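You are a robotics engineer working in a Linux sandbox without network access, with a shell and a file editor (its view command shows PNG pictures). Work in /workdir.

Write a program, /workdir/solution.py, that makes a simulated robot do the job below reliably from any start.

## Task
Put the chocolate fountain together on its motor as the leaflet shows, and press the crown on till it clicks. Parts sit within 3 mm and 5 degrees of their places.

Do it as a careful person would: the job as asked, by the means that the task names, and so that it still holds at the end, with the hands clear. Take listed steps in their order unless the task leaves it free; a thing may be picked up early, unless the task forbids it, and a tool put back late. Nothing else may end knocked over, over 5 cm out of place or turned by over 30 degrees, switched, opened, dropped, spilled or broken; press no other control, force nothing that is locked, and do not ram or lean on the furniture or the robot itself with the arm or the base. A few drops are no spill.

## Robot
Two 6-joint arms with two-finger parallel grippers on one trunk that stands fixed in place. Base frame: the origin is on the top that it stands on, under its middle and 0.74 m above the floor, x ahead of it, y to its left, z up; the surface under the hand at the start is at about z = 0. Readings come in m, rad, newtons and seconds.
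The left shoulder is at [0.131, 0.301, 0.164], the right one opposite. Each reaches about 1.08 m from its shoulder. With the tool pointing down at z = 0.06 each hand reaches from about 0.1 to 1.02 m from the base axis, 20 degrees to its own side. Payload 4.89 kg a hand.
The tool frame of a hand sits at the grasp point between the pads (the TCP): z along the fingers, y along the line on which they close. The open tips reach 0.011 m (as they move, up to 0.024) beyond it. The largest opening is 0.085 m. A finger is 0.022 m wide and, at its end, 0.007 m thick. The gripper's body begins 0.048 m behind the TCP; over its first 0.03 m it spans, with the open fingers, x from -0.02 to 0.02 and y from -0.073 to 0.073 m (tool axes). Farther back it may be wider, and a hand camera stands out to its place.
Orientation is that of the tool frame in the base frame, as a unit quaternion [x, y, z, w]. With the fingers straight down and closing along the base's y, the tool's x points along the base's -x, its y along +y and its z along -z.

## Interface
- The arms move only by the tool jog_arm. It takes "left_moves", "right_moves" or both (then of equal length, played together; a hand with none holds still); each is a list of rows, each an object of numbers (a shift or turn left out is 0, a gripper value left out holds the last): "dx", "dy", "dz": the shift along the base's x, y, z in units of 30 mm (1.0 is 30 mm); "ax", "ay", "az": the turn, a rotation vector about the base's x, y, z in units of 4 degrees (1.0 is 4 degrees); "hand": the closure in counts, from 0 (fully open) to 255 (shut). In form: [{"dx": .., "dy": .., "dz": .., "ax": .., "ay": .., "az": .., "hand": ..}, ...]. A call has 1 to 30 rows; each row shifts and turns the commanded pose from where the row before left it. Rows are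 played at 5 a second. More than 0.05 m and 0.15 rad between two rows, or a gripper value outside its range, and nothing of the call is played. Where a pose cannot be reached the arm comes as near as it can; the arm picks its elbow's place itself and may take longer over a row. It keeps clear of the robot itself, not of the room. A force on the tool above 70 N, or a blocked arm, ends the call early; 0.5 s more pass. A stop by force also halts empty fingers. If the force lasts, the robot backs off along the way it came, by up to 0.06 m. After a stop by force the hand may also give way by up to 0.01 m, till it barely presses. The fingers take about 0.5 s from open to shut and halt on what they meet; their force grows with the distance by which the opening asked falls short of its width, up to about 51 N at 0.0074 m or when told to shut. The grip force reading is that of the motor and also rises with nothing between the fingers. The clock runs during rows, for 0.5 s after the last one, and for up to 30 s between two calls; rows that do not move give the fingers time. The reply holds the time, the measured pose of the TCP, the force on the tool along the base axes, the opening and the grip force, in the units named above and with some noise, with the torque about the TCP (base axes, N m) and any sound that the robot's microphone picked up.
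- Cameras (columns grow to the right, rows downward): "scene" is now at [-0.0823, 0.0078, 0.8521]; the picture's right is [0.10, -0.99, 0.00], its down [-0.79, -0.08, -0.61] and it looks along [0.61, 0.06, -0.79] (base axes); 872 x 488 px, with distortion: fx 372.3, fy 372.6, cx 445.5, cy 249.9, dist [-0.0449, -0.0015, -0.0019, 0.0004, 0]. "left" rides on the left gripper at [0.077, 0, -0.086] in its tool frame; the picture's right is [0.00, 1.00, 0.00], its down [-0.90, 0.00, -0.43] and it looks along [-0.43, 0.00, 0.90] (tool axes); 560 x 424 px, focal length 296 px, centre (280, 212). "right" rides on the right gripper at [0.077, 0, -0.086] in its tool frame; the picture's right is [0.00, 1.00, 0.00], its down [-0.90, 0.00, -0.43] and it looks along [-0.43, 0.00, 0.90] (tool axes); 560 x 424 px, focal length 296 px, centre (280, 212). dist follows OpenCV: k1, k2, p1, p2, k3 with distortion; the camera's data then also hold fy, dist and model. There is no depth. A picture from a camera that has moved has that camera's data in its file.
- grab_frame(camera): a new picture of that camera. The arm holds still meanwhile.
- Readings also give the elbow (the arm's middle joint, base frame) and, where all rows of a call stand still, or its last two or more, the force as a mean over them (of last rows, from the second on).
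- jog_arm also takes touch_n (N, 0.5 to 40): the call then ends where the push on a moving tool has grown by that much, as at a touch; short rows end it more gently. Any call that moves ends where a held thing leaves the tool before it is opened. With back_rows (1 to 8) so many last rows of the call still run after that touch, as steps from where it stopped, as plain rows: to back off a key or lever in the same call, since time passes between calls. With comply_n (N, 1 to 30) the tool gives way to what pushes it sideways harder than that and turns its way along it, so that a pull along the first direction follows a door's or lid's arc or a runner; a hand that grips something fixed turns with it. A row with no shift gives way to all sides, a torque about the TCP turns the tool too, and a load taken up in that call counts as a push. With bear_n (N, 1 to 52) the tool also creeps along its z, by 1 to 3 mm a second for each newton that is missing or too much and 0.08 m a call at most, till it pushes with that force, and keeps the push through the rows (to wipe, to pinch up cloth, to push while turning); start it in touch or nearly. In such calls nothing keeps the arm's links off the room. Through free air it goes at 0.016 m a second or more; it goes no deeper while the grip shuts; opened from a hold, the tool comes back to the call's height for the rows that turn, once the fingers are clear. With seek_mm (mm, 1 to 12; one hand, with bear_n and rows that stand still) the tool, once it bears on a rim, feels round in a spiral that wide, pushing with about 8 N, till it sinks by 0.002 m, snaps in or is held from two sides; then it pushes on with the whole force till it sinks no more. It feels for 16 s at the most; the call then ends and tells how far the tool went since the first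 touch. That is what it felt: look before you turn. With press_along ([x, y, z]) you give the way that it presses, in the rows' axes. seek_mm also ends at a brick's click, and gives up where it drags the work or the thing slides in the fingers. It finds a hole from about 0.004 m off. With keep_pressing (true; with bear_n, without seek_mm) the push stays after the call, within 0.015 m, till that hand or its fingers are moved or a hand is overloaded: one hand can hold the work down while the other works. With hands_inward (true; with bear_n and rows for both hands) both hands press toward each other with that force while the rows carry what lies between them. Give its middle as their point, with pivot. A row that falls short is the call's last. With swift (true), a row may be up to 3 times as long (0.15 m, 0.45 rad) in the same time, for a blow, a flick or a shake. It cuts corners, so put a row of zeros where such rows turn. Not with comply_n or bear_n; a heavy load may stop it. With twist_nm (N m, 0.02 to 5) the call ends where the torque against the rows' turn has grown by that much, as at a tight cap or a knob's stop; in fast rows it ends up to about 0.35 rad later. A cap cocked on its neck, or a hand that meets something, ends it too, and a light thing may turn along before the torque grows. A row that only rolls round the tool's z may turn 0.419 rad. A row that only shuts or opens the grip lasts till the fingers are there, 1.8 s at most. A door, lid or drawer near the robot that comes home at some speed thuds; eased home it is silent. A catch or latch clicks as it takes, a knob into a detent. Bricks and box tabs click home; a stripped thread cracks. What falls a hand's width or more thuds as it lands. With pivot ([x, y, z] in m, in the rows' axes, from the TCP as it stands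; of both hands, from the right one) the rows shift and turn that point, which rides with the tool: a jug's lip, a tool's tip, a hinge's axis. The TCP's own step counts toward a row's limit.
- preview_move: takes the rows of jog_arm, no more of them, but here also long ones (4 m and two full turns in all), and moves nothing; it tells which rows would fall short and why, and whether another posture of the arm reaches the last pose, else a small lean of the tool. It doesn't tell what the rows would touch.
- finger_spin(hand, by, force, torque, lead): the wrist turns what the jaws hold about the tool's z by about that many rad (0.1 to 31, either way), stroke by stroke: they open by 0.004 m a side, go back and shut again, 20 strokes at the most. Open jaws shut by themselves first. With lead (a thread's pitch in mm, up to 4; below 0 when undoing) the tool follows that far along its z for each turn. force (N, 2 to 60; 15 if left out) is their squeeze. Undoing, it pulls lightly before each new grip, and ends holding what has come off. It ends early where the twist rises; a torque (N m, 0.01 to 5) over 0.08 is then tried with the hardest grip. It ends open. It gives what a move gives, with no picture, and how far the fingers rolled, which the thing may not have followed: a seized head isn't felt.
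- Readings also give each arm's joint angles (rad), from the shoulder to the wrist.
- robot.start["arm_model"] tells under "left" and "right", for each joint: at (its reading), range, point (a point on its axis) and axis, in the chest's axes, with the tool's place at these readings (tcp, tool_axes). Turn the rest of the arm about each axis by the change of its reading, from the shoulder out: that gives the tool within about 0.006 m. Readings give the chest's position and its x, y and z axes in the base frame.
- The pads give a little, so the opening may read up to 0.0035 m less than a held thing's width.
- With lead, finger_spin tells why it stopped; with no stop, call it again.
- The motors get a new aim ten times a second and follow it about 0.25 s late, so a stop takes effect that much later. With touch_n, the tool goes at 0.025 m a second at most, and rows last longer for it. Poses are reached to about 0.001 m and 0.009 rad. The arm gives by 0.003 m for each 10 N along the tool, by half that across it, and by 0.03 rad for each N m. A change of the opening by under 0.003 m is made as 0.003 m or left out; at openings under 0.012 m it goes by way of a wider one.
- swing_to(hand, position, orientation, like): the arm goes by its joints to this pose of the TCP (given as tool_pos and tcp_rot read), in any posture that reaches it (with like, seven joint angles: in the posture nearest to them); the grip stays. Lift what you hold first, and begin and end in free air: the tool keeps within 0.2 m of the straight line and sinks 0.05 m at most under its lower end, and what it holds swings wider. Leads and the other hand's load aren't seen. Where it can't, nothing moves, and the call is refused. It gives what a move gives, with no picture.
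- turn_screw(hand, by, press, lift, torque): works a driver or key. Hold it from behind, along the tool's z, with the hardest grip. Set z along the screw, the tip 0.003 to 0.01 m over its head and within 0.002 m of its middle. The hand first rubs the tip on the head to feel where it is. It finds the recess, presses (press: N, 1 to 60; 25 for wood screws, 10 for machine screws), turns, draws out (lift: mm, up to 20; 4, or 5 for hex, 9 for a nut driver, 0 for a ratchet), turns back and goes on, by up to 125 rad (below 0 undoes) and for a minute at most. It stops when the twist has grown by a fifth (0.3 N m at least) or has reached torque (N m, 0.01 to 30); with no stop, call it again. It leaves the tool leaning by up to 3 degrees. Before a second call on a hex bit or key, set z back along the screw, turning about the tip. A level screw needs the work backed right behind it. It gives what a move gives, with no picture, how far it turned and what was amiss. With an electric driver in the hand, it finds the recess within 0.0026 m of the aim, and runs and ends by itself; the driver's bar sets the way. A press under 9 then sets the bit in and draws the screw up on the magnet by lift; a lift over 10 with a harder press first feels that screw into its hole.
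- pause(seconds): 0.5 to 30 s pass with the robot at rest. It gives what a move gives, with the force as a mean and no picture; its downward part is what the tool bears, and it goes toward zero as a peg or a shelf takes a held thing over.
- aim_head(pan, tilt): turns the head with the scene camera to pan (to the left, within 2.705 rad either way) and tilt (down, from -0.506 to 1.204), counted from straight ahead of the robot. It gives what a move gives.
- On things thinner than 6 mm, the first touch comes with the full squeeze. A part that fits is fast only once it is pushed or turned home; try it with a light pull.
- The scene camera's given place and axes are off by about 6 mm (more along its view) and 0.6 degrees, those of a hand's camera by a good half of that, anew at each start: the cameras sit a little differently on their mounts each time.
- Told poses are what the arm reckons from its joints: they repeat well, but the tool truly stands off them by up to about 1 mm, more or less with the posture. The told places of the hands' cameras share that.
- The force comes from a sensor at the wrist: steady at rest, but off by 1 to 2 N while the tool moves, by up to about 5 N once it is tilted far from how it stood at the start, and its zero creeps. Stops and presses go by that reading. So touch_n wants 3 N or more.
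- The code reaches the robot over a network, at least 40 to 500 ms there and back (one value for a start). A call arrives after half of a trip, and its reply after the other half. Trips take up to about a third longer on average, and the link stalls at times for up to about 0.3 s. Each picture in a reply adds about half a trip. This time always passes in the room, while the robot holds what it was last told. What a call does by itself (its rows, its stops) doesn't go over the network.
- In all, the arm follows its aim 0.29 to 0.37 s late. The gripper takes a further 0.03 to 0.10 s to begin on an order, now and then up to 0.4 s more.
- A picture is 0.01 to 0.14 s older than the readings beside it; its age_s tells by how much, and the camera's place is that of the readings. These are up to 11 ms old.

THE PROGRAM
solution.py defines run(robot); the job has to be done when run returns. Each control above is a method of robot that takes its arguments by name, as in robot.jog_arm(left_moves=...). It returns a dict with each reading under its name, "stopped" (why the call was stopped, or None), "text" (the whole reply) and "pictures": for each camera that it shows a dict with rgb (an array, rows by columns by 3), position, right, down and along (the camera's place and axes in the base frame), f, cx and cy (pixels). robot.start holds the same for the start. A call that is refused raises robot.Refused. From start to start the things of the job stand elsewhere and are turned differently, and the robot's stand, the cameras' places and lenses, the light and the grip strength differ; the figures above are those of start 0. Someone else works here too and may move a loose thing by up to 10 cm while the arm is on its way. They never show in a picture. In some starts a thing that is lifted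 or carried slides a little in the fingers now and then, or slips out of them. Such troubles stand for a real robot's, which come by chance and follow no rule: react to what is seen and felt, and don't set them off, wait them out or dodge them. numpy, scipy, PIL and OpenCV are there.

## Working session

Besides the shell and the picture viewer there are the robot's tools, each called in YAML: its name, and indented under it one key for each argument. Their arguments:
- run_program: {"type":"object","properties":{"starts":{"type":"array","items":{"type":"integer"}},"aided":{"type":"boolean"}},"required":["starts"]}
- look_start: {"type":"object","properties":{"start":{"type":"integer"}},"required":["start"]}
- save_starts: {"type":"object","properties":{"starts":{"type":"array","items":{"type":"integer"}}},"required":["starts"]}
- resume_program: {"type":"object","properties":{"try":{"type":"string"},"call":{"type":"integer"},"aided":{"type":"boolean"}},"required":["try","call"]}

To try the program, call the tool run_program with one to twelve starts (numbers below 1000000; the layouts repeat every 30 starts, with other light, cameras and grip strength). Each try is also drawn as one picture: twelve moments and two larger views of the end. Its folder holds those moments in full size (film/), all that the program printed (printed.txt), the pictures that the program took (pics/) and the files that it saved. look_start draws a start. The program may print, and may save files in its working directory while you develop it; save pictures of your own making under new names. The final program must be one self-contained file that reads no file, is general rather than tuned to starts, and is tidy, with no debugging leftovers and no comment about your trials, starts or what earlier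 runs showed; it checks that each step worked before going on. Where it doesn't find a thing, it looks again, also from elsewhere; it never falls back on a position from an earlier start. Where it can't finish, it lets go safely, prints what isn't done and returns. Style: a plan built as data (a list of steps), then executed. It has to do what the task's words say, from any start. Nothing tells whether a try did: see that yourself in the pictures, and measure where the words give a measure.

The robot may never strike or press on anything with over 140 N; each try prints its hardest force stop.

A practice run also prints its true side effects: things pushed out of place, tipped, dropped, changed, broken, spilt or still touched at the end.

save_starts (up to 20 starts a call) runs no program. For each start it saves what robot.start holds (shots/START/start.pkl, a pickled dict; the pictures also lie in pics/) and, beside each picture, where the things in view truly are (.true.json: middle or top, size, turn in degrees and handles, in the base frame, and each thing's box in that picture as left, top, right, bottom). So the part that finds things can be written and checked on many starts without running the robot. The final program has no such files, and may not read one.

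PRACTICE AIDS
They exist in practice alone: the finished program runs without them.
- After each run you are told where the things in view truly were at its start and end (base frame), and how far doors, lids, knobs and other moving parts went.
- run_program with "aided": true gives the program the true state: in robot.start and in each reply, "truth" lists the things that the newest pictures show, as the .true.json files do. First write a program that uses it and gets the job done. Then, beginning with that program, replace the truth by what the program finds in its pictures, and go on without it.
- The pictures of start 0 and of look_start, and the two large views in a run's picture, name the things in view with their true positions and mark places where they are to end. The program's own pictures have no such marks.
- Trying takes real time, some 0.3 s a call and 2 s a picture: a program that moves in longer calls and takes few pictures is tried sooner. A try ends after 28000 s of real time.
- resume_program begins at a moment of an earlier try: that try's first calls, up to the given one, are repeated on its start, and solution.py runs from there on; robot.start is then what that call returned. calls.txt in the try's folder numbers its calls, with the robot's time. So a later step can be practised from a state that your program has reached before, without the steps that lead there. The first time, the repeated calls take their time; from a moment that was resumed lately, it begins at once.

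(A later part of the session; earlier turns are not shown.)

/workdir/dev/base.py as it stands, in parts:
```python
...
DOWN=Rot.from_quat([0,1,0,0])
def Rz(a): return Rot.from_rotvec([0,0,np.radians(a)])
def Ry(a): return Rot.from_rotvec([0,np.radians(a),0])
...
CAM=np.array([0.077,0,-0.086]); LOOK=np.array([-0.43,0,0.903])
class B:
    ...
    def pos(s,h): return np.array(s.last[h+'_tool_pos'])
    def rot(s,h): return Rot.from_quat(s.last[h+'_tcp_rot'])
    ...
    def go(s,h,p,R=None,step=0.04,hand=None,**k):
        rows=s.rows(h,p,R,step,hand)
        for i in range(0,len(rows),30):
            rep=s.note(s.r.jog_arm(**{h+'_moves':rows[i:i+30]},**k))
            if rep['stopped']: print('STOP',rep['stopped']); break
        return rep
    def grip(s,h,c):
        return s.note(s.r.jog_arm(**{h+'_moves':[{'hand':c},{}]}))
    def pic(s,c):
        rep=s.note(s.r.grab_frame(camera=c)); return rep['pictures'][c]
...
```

```bash
cd /workdir/runs/005_start0; ls; python3 - <<'E'
import cv2,pickle,numpy as np
P,T=pickle.load(open('parts.pkl','rb'))
print({k:len(v) for k,v in P.items()})
L=[p['rgb'] for k in P for p in P[k]]
print(len(L))
def m(L,n):
    L=L+[np.zeros_like(L[0])]*((-len(L))%3)
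    cv2.imwrite(n,np.vstack([np.hstack(L[i:i+3]) for i in range(0,len(L),3)])[...,::-1])
m(L[:12],'/workdir/pics/a.png'); m(L[12:],'/workdir/pics/b.png')
E
```

```text
calls.txt
film
film.png
parts.pkl
pics
printed.txt
solution.py
{'fountain motor': 3, 'fountain basin': 3, 'fountain tower': 2, 'fountain auger': 2, 'tower side': 1, 'auger side': 1, 'large fountain tier': 3, 'medium fountain tier': 3, 'small fountain tier': 3, 'fountain crown': 3}
24
```

View /workdir/pics/a.png

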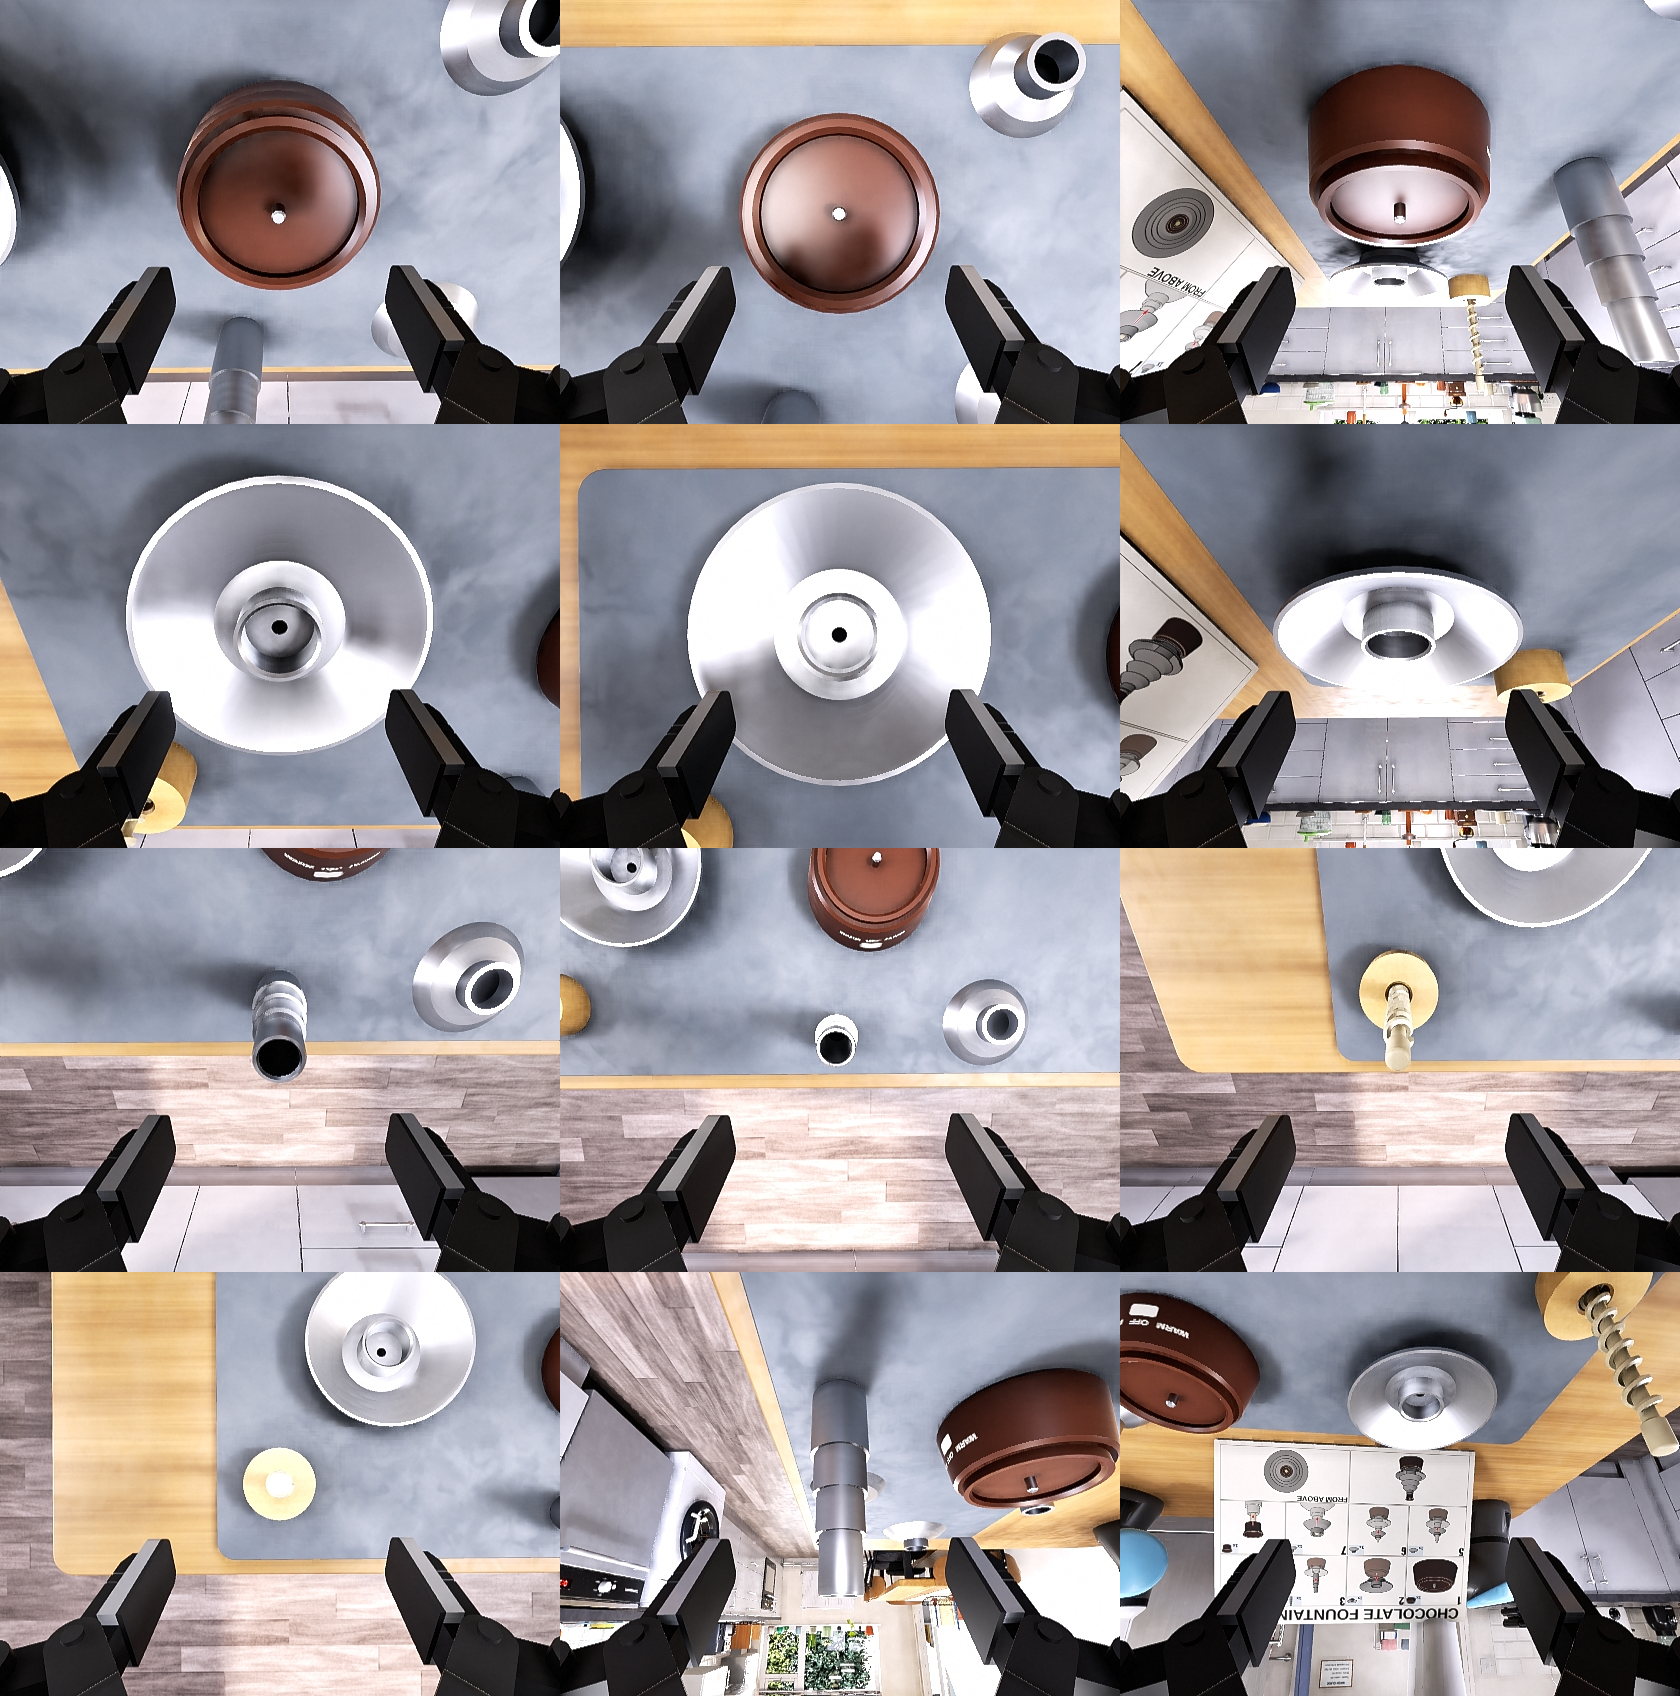

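View /workdir/pics/b.png

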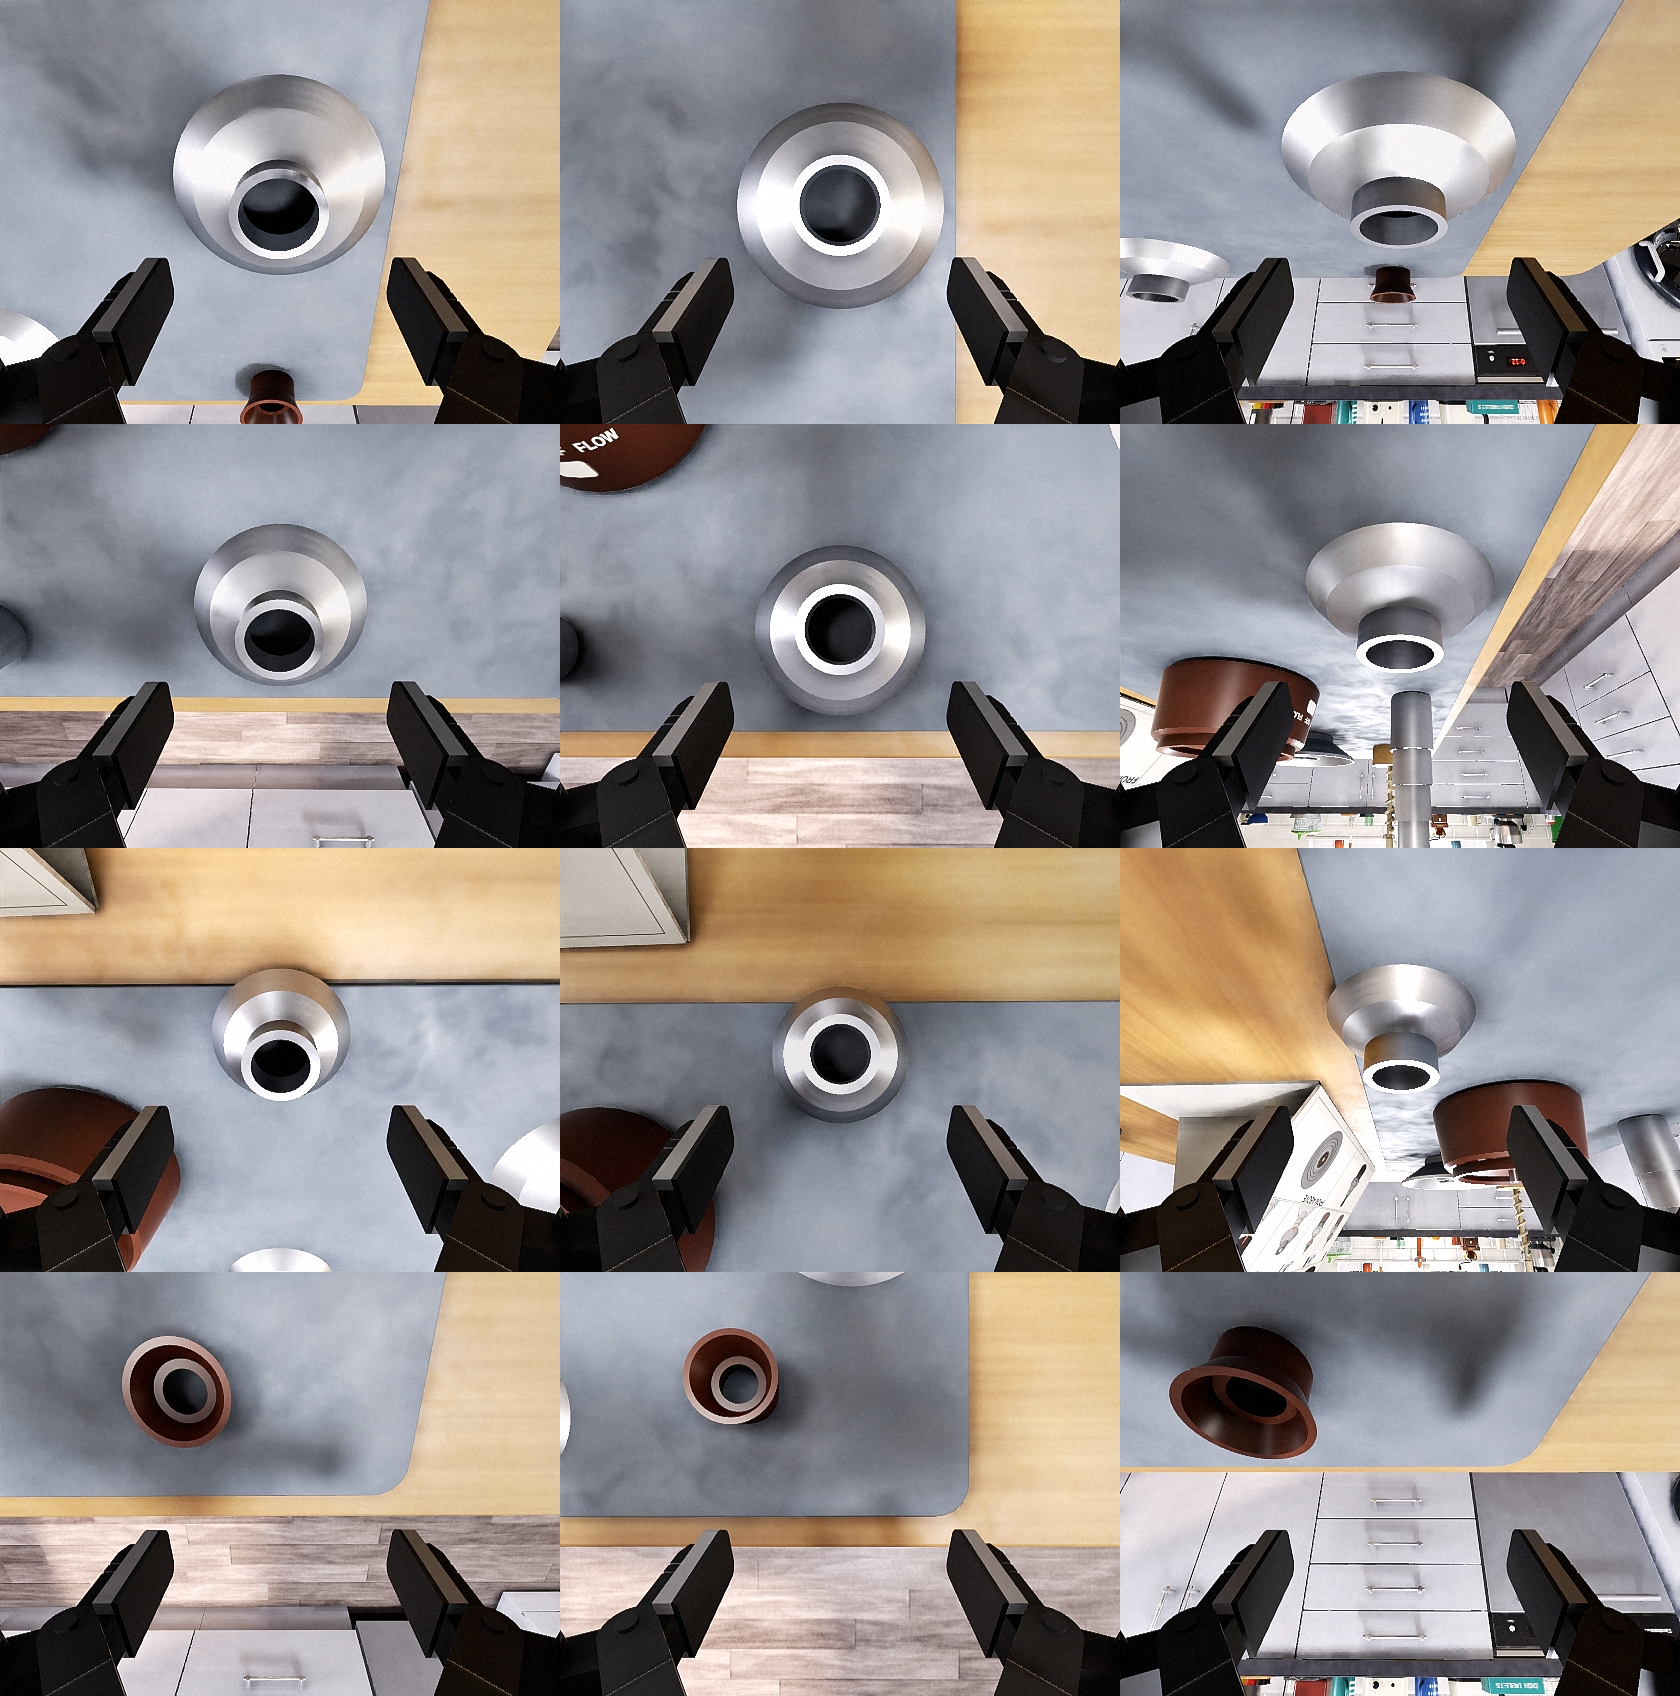

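View /workdir/runs/005_start0/film.png

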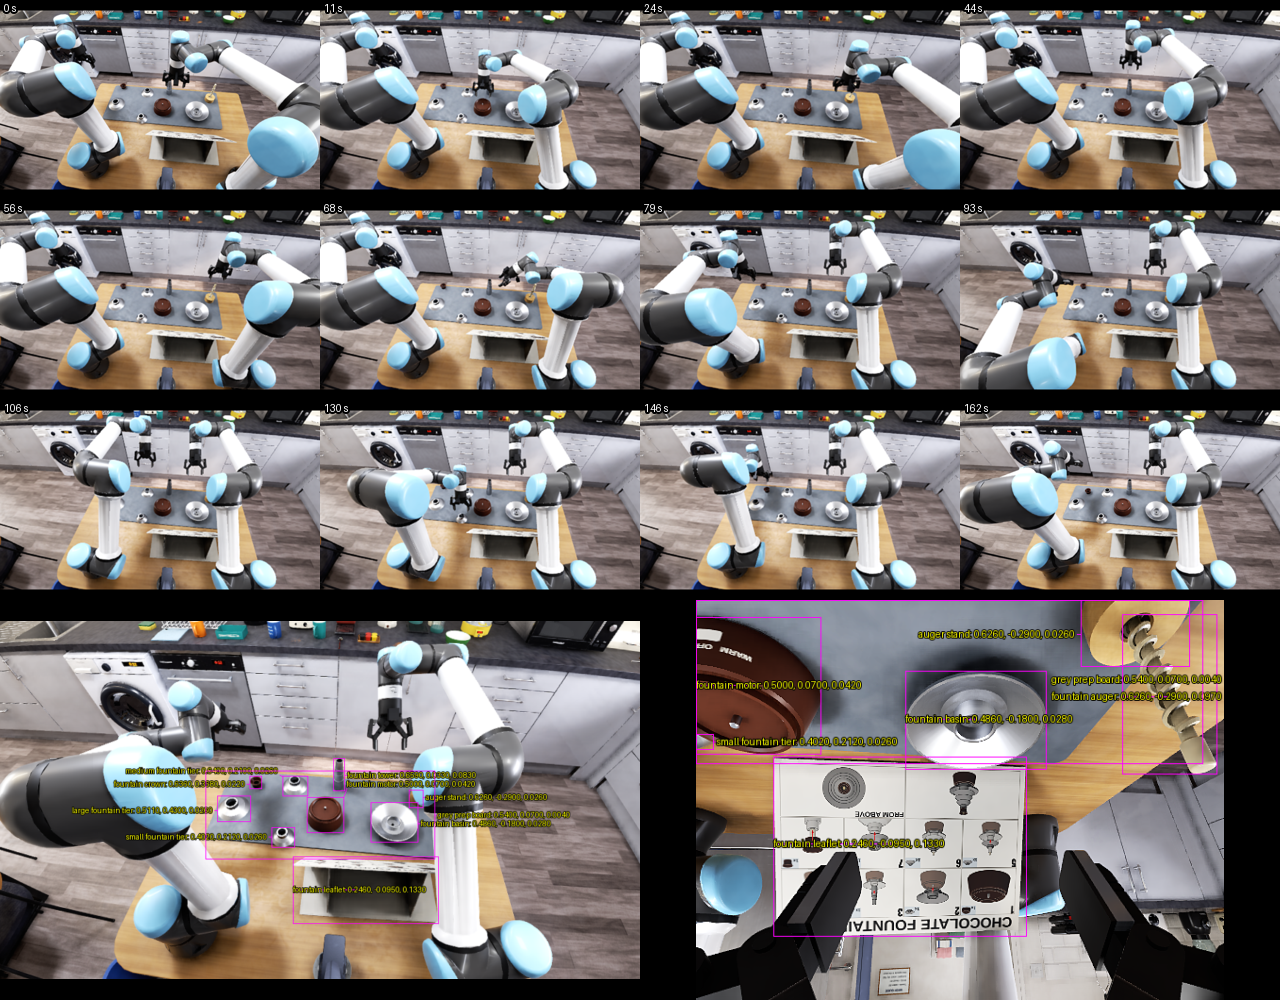

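```bash
cd /workdir; cat > dev/prof.py <<'E'
import cv2,pickle,numpy as np
from scipy.ndimage import map_coordinates, maximum_filter
P,T=pickle.load(open('runs/005_start0/parts.pkl','rb'))
def proj(p,X):
    d=X-p['position']; z=d@p['along']
    return np.stack([p['cx']+p['f']*(d@p['right'])/z,p['cy']+p['f']*(d@p['down'])/z],-1)
if __name__=='__main__':
    L=[]
    for k,i,box in [('fountain motor',0,(160,60,400,300)),('fountain motor',2,(160,40,400,280)),('fountain basin',0,(200,120,360,280)),('fountain basin',2,(200,130,360,290)),('tower side',0,(160,90,400,330)),('auger side',0,(360,0,560,200))]:
        im=P[k][i]['rgb'][box[1]:box[3],box[0]:box[2]]
        L.append(cv2.resize(im,(640,640),interpolation=cv2.INTER_CUBIC))
    cv2.imwrite('pics/a.png',np.vstack([np.hstack(L[:3]),np.hstack(L[3:])])[...,::-1])
E
python3 dev/prof.py
```

```text
(no output)
```

View /workdir/pics/a.png

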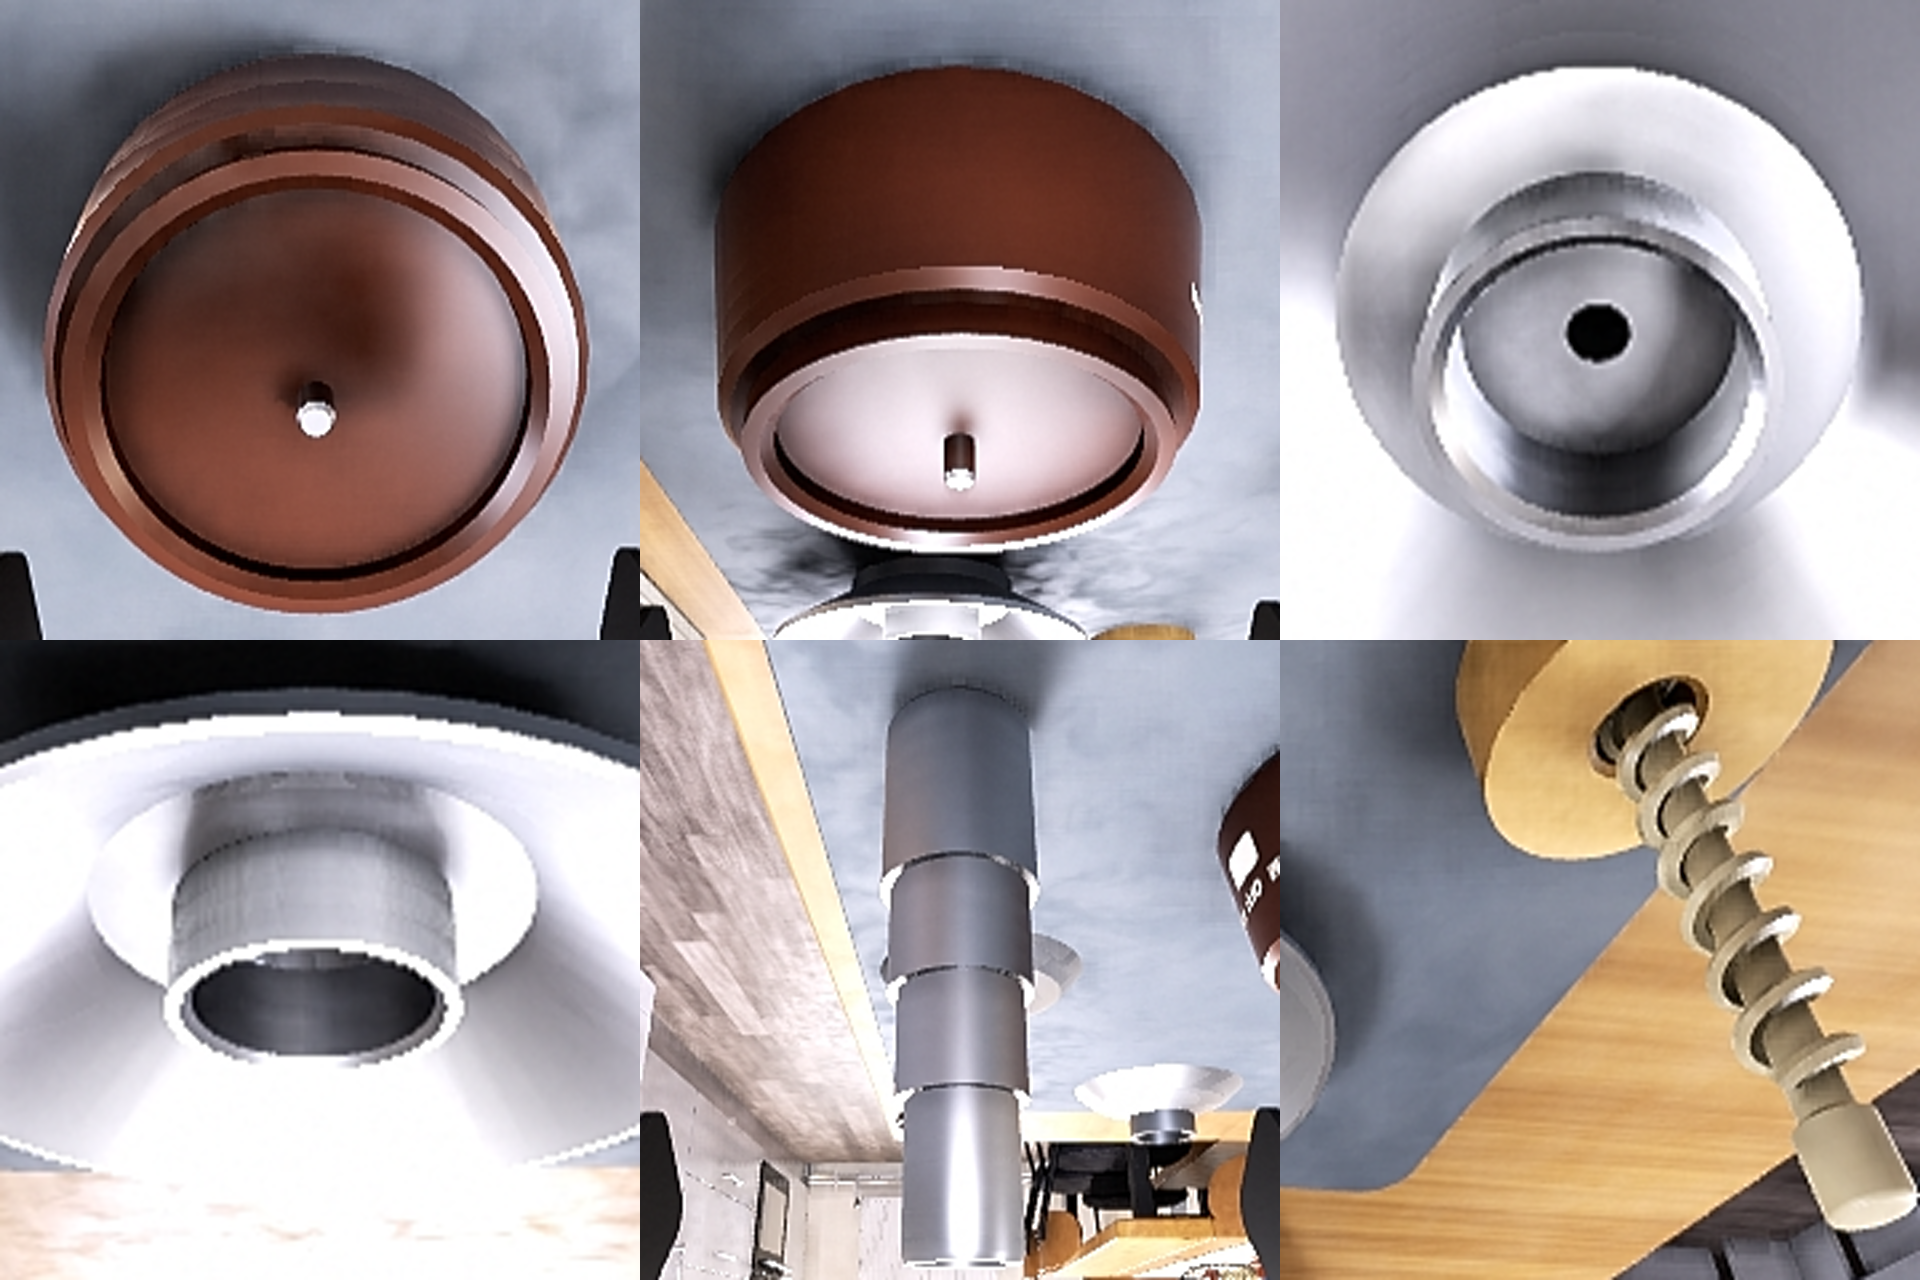

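```bash
cd /workdir; cat > dev/fit0.py <<'E'
import cv2,pickle,numpy as np,sys
from scipy.ndimage import map_coordinates, maximum_filter
from scipy.optimize import least_squares, minimize
from scipy.spatial.transform import Rotation as Rot
P,T=pickle.load(open('runs/005_start0/parts.pkl','rb'))
P['fountain tower']=P['fountain tower']+P.pop('tower side'); P['fountain auger']=P['fountain auger']+P.pop('auger side')
C={k:np.array(T[k]['centre'][:2]) for k in P}
hand={k:('left' if ('tier' in k or 'crown' in k) else 'right') for k in P}
def cam(p,cal):
    R=np.stack([p['right'],p['down'],p['along']],1); R=Rot.from_matrix(R).as_matrix()
    return p['position']+R@cal[:3], R@Rot.from_rotvec(cal[3:]).as_matrix()
def proj(p,X,cal):
    o,R=cam(p,cal); d=(X-o)@R
    return np.stack([p['cx']-.5+p['f']*d[...,0]/d[...,2],p['cy']-.5+p['f']*d[...,1]/d[...,2]],-1)
th=np.linspace(0,2*np.pi,120,endpoint=False)
def circ(c,r,z): return np.stack([c[0]+r*np.cos(th),c[1]+r*np.sin(th),z+0*th],-1)
def grads(p,s):
    k=('g',s)
    if k not in p:
        g=cv2.GaussianBlur(np.sqrt(p['rgb'].astype(np.float32)+10),(0,0),s)
        p[k]=(cv2.Sobel(g,cv2.CV_32F,1,0)/8*s,cv2.Sobel(g,cv2.CV_32F,0,1)/8*s)
    return p[k]
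def energy(p,c,r,z,cal,s=0.7):
    uv=proj(p,circ(c,r,z),cal); t=np.roll(uv,-1,0)-np.roll(uv,1,0); t/=np.linalg.norm(t,axis=1)[:,None]+1e-9
    gx,gy=grads(p,s); m=uv.astype(np.float32)[None]
    a=cv2.remap(gx,m,None,cv2.INTER_LINEAR)[0]; b=cv2.remap(gy,m,None,cv2.INTER_LINEAR)[0]
    gn=np.linalg.norm(a*t[:,1:2]-b*t[:,0:1],axis=1); gt=np.linalg.norm(a*t[:,0:1]+b*t[:,1:2],axis=1)
    return np.mean(np.sqrt(np.maximum(gn-2*gt,0)))
known={'right':[('fountain basin',0.084,0.048),('fountain motor',0.068,0.008),('fountain motor',0.003,0.076),('fountain tower',0.0125,0.158)],
       'left':[('large fountain tier',0.062,0.008),('medium fountain tier',0.051,0.008),('small fountain tier',0.041,0.008),('fountain crown',0.024,0.036)]}
if __name__=='__main__':
    import matplotlib
E
cat > dev/fit1.py <<'E'
from fit0 import *
CAL={}
for h in known:
    x=np.zeros(6); sc=np.array([1e-3]*3+[3e-3]*3)
    for s in [4,2,1]:
        f=lambda x:-sum(energy(p,C[k],r,z,x*sc,s) for k,r,z in known[h] for p in P[k])+0.003*np.sum(x**2)
        x=minimize(f,x,method='Powell',options=dict(xtol=1e-2,ftol=1e-4)).x
    CAL[h]=x*sc; print(h,(x*sc*1000).round(2))
pickle.dump(CAL,open('dev/cal0.pkl','wb'))
rng={'fountain motor':(0.07,0.08),'fountain basin':(0.087,0.052),'large fountain tier':(0.064,0.048),'medium fountain tier':(0.053,0.048),'small fountain tier':(0.043,0.048),'fountain crown':(0.026,0.04),'fountain tower':(0.024,0.162)}
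for k,(rm,zm) in rng.items():
    rs=np.arange(0.002,rm,0.0004); zs=np.arange(0.004,zm,0.0008)
    E=np.array([[[energy(p,C[k],r,z,CAL[hand[k]]) for p in P[k]] for r in rs] for z in zs]).mean(-1)
    pk=np.argwhere((E==maximum_filter(E,(7,5))))
    pk=sorted(pk,key=lambda q:-E[tuple(q)])[:12]
    print(k,[(round(rs[j]*1e3,1).item(),round(zs[i]*1e3-8,1).item(),round(float(E[i,j]),2)) for i,j in pk])
E
PYTHONPATH=dev python3 dev/fit1.py
```

```text
Traceback (most recent call last):
  File "/workdir/dev/fit1.py", line 1, in <module>
    from fit0 import *
  File "/workdir/dev/fit0.py", line 1, in <module>
    import cv2,pickle,numpy as np,sys
ModuleNotFoundError: No module named 'cv2'
```

```bash
cd /workdir; echo $PYTHONPATH; time python3 dev/fit1.py
```

```text
right [ 0.97 -0.89  2.7   0.08  1.17  5.45]
left [ 2.34  2.92  5.01  2.46 -8.41 -4.91]
fountain motor [(45.2, 56.8, 1.2), (46.0, 60.8, 1.07), (47.6, 55.2, 0.95), (59.6, 53.6, 0.94), (44.0, 62.4, 0.93), (48.8, 64.0, 0.93), (57.2, 56.8, 0.88), (53.2, 64.0, 0.88), (4.0, 66.4, 0.83), (42.8, 66.4, 0.82), (42.0, 69.6, 0.81), (52.0, 52.0, 0.78)]
fountain basin [(4.8, 12.0, 1.35), (84.0, 40.0, 0.89), (85.2, 37.6, 0.88), (24.0, 36.0, 0.85), (21.6, 34.4, 0.84), (4.4, 24.8, 0.84), (5.2, -4.0, 0.78), (4.8, 19.2, 0.76), (4.0, 42.4, 0.73), (42.4, 12.0, 0.72), (4.4, 28.8, 0.71), (4.4, 33.6, 0.71)]
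large fountain tier [(19.6, 35.2, 1.62), (24.0, 35.2, 0.86), (22.4, 12.8, 0.84), (19.6, 17.6, 0.78), (21.6, 18.4, 0.75), (62.0, -0.8, 0.73), (21.2, 23.2, 0.68), (47.2, 11.2, 0.63), (17.2, 38.4, 0.59), (18.0, 31.2, 0.58), (26.4, 22.4, 0.53), (25.6, 25.6, 0.51)]
medium fountain tier [(16.8, 36.0, 1.44), (19.6, 13.6, 0.93), (21.6, 36.0, 0.78), (18.0, 25.6, 0.7), (21.6, -4.0, 0.68), (50.4, 0.8, 0.64), (38.8, 12.8, 0.63), (22.8, 26.4, 0.6), (16.8, 19.2, 0.57), (41.6, 0.8, 0.46), (42.8, -4.0, 0.45), (26.8, 0.8, 0.43)]
small fountain tier [(14.4, 36.0, 1.79), (19.2, 36.0, 0.94), (16.8, 12.8, 0.82), (15.6, 24.8, 0.76), (31.6, 12.0, 0.75), (20.4, 25.6, 0.61), (40.8, 0.8, 0.59), (14.0, 20.8, 0.58), (30.4, 19.2, 0.53), (28.4, 28.8, 0.5), (21.6, 16.8, 0.41), (26.8, 37.6, 0.4)]
fountain crown [(20.8, 28.0, 0.85), (24.0, 28.0, 0.84), (10.8, 16.0, 0.8), (14.8, 16.0, 0.73), (18.8, 0.0, 0.43), (13.2, 10.4, 0.4), (18.4, 9.6, 0.39), (12.8, 20.0, 0.39), (12.4, 5.6, 0.38), (16.4, 4.8, 0.34), (20.4, 6.4, 0.3), (12.8, -3.2, 0.27)]
fountain tower [(11.2, 150.4, 1.07), (21.2, 56.0, 0.58), (14.0, 140.0, 0.54), (20.8, 68.8, 0.44), (20.4, 77.6, 0.41), (16.4, 113.6, 0.36), (20.0, 84.8, 0.36), (14.4, 116.8, 0.36), (13.2, 111.2, 0.36), (20.4, 94.4, 0.35), (20.0, 102.4, 0.35), (8.0, 109.6, 0.35)]
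real	0m26.134s
user	0m25.866s
sys	0m0.424s
```

```bash
cd /workdir; cat dev/base.py > solution.py; cat >> solution.py <<'E'
def run(robot):
    b=B(robot)
    P=[]
    def both():
        P.append((b.pic('right'),b.pic('left'),b.pos('left'),b.rot('left').as_matrix(),b.last['left_gripper_width']))
    b.go('left',[0.55,0.25,0.33],DOWN)
    R=Rz(90)*Ry(-64.5)*DOWN
    b.go('right',[0.5,-0.1,0.38],R)
    b.go('right',np.array([0.53,0.25,0.40])-R.apply(LOOK)*0.28-R.apply(CAM),R)
    print(b.last['text'])
    both()
    b.go('left',[0.55,0.25,0.33],Rz(90)*DOWN)
    both()
    for c in [60,110,170,215,255]:
        b.grip('left',c); print(c,b.last['left_gripper_width'],b.last['left_finger_force']); both()
    b.grip('left',110)
    b.go('left',[0.55,0.25,0.33],DOWN)
    both()
    b.go('left',[0.55,0.25,0.33],Rz(-90)*DOWN)
    both()
    print(robot.preview_move(left_moves=[dict(dx=20)])['text'])
    print(robot.preview_move(left_moves=[dict(dx=2)]))
    print(robot.pause(seconds=0.5)['text'])
    pickle.dump(P,open('grip.pkl','wb'))
E
```

```text
(no output)
```

run_program:
  starts: [0]
  aided: true

```text
start 0: the program ran to its end; ended at 38 s after 33 calls; force stops 0; side effects: none; picture: runs/006_start0/film.png
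truly, at the start (base frame, m): fountain motor middle [0.5, 0.07, 0.042], turned 90.0 degrees; fountain basin middle [0.486, -0.18, 0.028], turned 90.0 degrees; fountain tower middle [0.659, 0.033, 0.083], turned 93.0 degrees; fountain auger middle [0.626, -0.29, 0.097], turned 90.0 degrees; large fountain tier middle [0.511, 0.43, 0.026], turned 73.0 degrees; medium fountain tier middle [0.649, 0.21, 0.026], turned 168.0 degrees; small fountain tier middle [0.402, 0.212, 0.026], turned 66.0 degrees; fountain crown middle [0.687, 0.423, 0.022], turned -119.0 degrees; grey prep board middle [0.54, 0.07, 0.004], turned 90.0 degrees; fountain leaflet middle [0.229, -0.094, 0.133], turned 90.0 degrees; auger stand middle [0.626, -0.29, 0.026], turned 90.0 degrees
truly, at the end (base frame, m): fountain motor middle [0.5, 0.07, 0.042], turned 90.0 degrees; fountain basin middle [0.486, -0.18, 0.028], turned 90.0 degrees; fountain tower middle [0.659, 0.033, 0.083], turned 93.0 degrees; fountain auger middle [0.626, -0.29, 0.097], turned 90.0 degrees; large fountain tier middle [0.511, 0.43, 0.026], turned 73.0 degrees; medium fountain tier middle [0.649, 0.21, 0.026], turned 168.0 degrees; small fountain tier middle [0.402, 0.212, 0.026], turned 66.0 degrees; fountain crown middle [0.687, 0.423, 0.022], turned -119.0 degrees; grey prep board middle [0.54, 0.07, 0.004], turned 90.0 degrees

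60 0.0651 0.2
110 0.0483 0.1
170 0.0284 0.1
215 0.0132 0.0
255 0.0 37.0
left hand would fall short: row 1 (row 1: joint 3 at its end (1 is at the shoulder); short by 0.289 m and 0.0 rad; no clear posture reaches the last pose from here)
{'stopped': None, 'text': 'every row is in reach', 'every row is in reach': '', 'truth': [{'name': 'fountain motor', 'centre': [0.5, 0.07, 0.042], 'size': [0.136, 0.136, 0.068], 'yaw': 90.0, 'tilt': 0, 'foot_top_z': [0.008, 0.076]}, {'name': 'fountain basin', 'centre': [0.486, -0.18, 0.028], 'size': [0.168, 0.168, 0.04], 'yaw': 90.0, 'tilt': 0, 'foot_top_z': [0.008, 0.048]}, {'name': 'fountain tower', 'centre': [0.659, 0.033, 0.083], 'size': [0.043, 0.043, 0.15], 'yaw': 93.0, 'tilt': 0, 'foot_top_z': [0.008, 0.158]}, {'name': 'fountain auger', 'centre': [0.626, -0.29, 0.097], 'size': [0.019, 0.019, 0.17], 'yaw': 90.0, 'tilt': 0, 'foot_top_z': [0.012, 0.182]}, {'name': 'large fountain tier', 'centre': [0.511, 0.43, 0.026], 'size': [0.124, 0.124, 0.036], 'yaw': 73.0, 'tilt': 0, 'foot_top_z': [0.008, 0.044]}, {'name': 'medium fountain tier', 'centre': [0.649, 0.21, 0.026], 'size': [0.102, 0.102, 0.036], 'yaw': 168.0, 'tilt': 0, 'foot_top_z': [0.008, 0.044]}, {'name': 'small fountain tier', 'centre': [0.402, 0.212, 0.026], 'size': [0.082, 0.082, 0.036], 'yaw': 66.0, 'tilt': 0, 'foot_top_z': [0.008, 0.044]}, {'name': 'fountain crown', 'centre': [0.687, 0.423, 0.022], 'size': [0.048, 0.048, 0.028], 'yaw': -119.0, 'tilt': 0, 'foot_top_z': [0.008, 0.036]}, {'name': 'grey prep board', 'centre': [0.54, 0.07, 0.004], 'size': [0.86, 0.34, 0.008], 'yaw': 90.0, 'tilt': 0, 'foot_top_z': [0.0, 0.008]}], 'pictures': {}}
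time_s: 37.7
left_tool_pos: [0.55, 0.2497, 0.3302]
left_tcp_rot: [0.708, 0.706, -0.001, -0.001]
left_force: [0.1, -0.2, 0.2]
left_mean force: [0.06, -0.23, 0.21]
left_moment: [0.04, 0.02, 0.01]
left_gripper_width: 0.0483
left_finger_force: 0.0
left_joint angles: [0.073, 0.023, 0.0, 1.59, 1.611, 1.569, -1.501]
left_elbow: [0.0689, 0.412, 0.589]
right_tool_pos: [0.5301, 0.0816, 0.433]
right_tcp_rot: [0.599, -0.598, -0.378, -0.376]
right_force: [-0.4, -2.1, -1.3]
right_mean force: [-0.61, -2.08, -1.28]
right_moment: [0.41, -0.1, -0.03]
right_gripper_width: 0.0853
right_finger_force: 0.0
right_joint angles: [0.295, 0.161, 0.0, 1.662, 2.363, 0.527, -0.962]
right_elbow: [0.1231, -0.3938, 0.5841]
chest position: [0.0001, -0.0001, 0.164]
chest axes: [[1.0, 0.0, 0.0], [0.0, 1.0, 0.0], [0.0, 0.0, 1.0]]
head pan, tilt: [0.099, 0.916]
```

```bash
cd /workdir; cat > dev/g.py <<'E'
from fit0 import *
G=pickle.load(open('runs/006_start0/grip.pkl','rb')); CAL=pickle.load(open('dev/cal0.pkl','rb'))
L=[]
# orthophoto in the plane through the tool axis that faces the camera
for i in [0,7,8,1,3,5]:
    pr,pl,p,R,w=G[i]
    ax=0 if i in (0,7) else 1
    if i==8: ax=1
    u,v=np.meshgrid(np.linspace(-0.13,0.13,624),np.linspace(-0.22,0.04,624))
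    X=p+u[...,None]*R[:,ax]+v[...,None]*R[:,2]
    uv=proj(pr,X,CAL['right']).astype(np.float32)
    im=cv2.remap(pr['rgb'],uv,None,cv2.INTER_CUBIC)
    im=(255*(im/255.)**0.55).astype(np.uint8)
    for k in range(-12,13,2):
        x=int((k*0.01+0.13)/0.26*623); cv2.line(im,(x,0),(x,623),(255,0,0) if k==0 else (0,160,0),1); cv2.putText(im,str(k),(x+2,12),0,0.4,(255,0,0))
    for k in range(-22,5,2):
        y=int((k*0.01+0.22)/0.26*623); cv2.line(im,(0,y),(623,y),(255,0,0) if k==0 else (0,160,0),1); cv2.putText(im,str(k),(2,y-2),0,0.4,(255,0,0))
    L.append(im)
cv2.imwrite('pics/a.png',np.vstack([np.hstack(L[:3]),np.hstack(L[3:])])[...,::-1])
L=[(255*(G[i][1]['rgb']/255.)**0.7).astype(np.uint8) for i in [1,2,3,4,5,6]]
cv2.imwrite('pics/b.png',np.vstack([np.hstack(L[:3]),np.hstack(L[3:])])[...,::-1])
E
python3 dev/g.py
```

```text
(no output)
```

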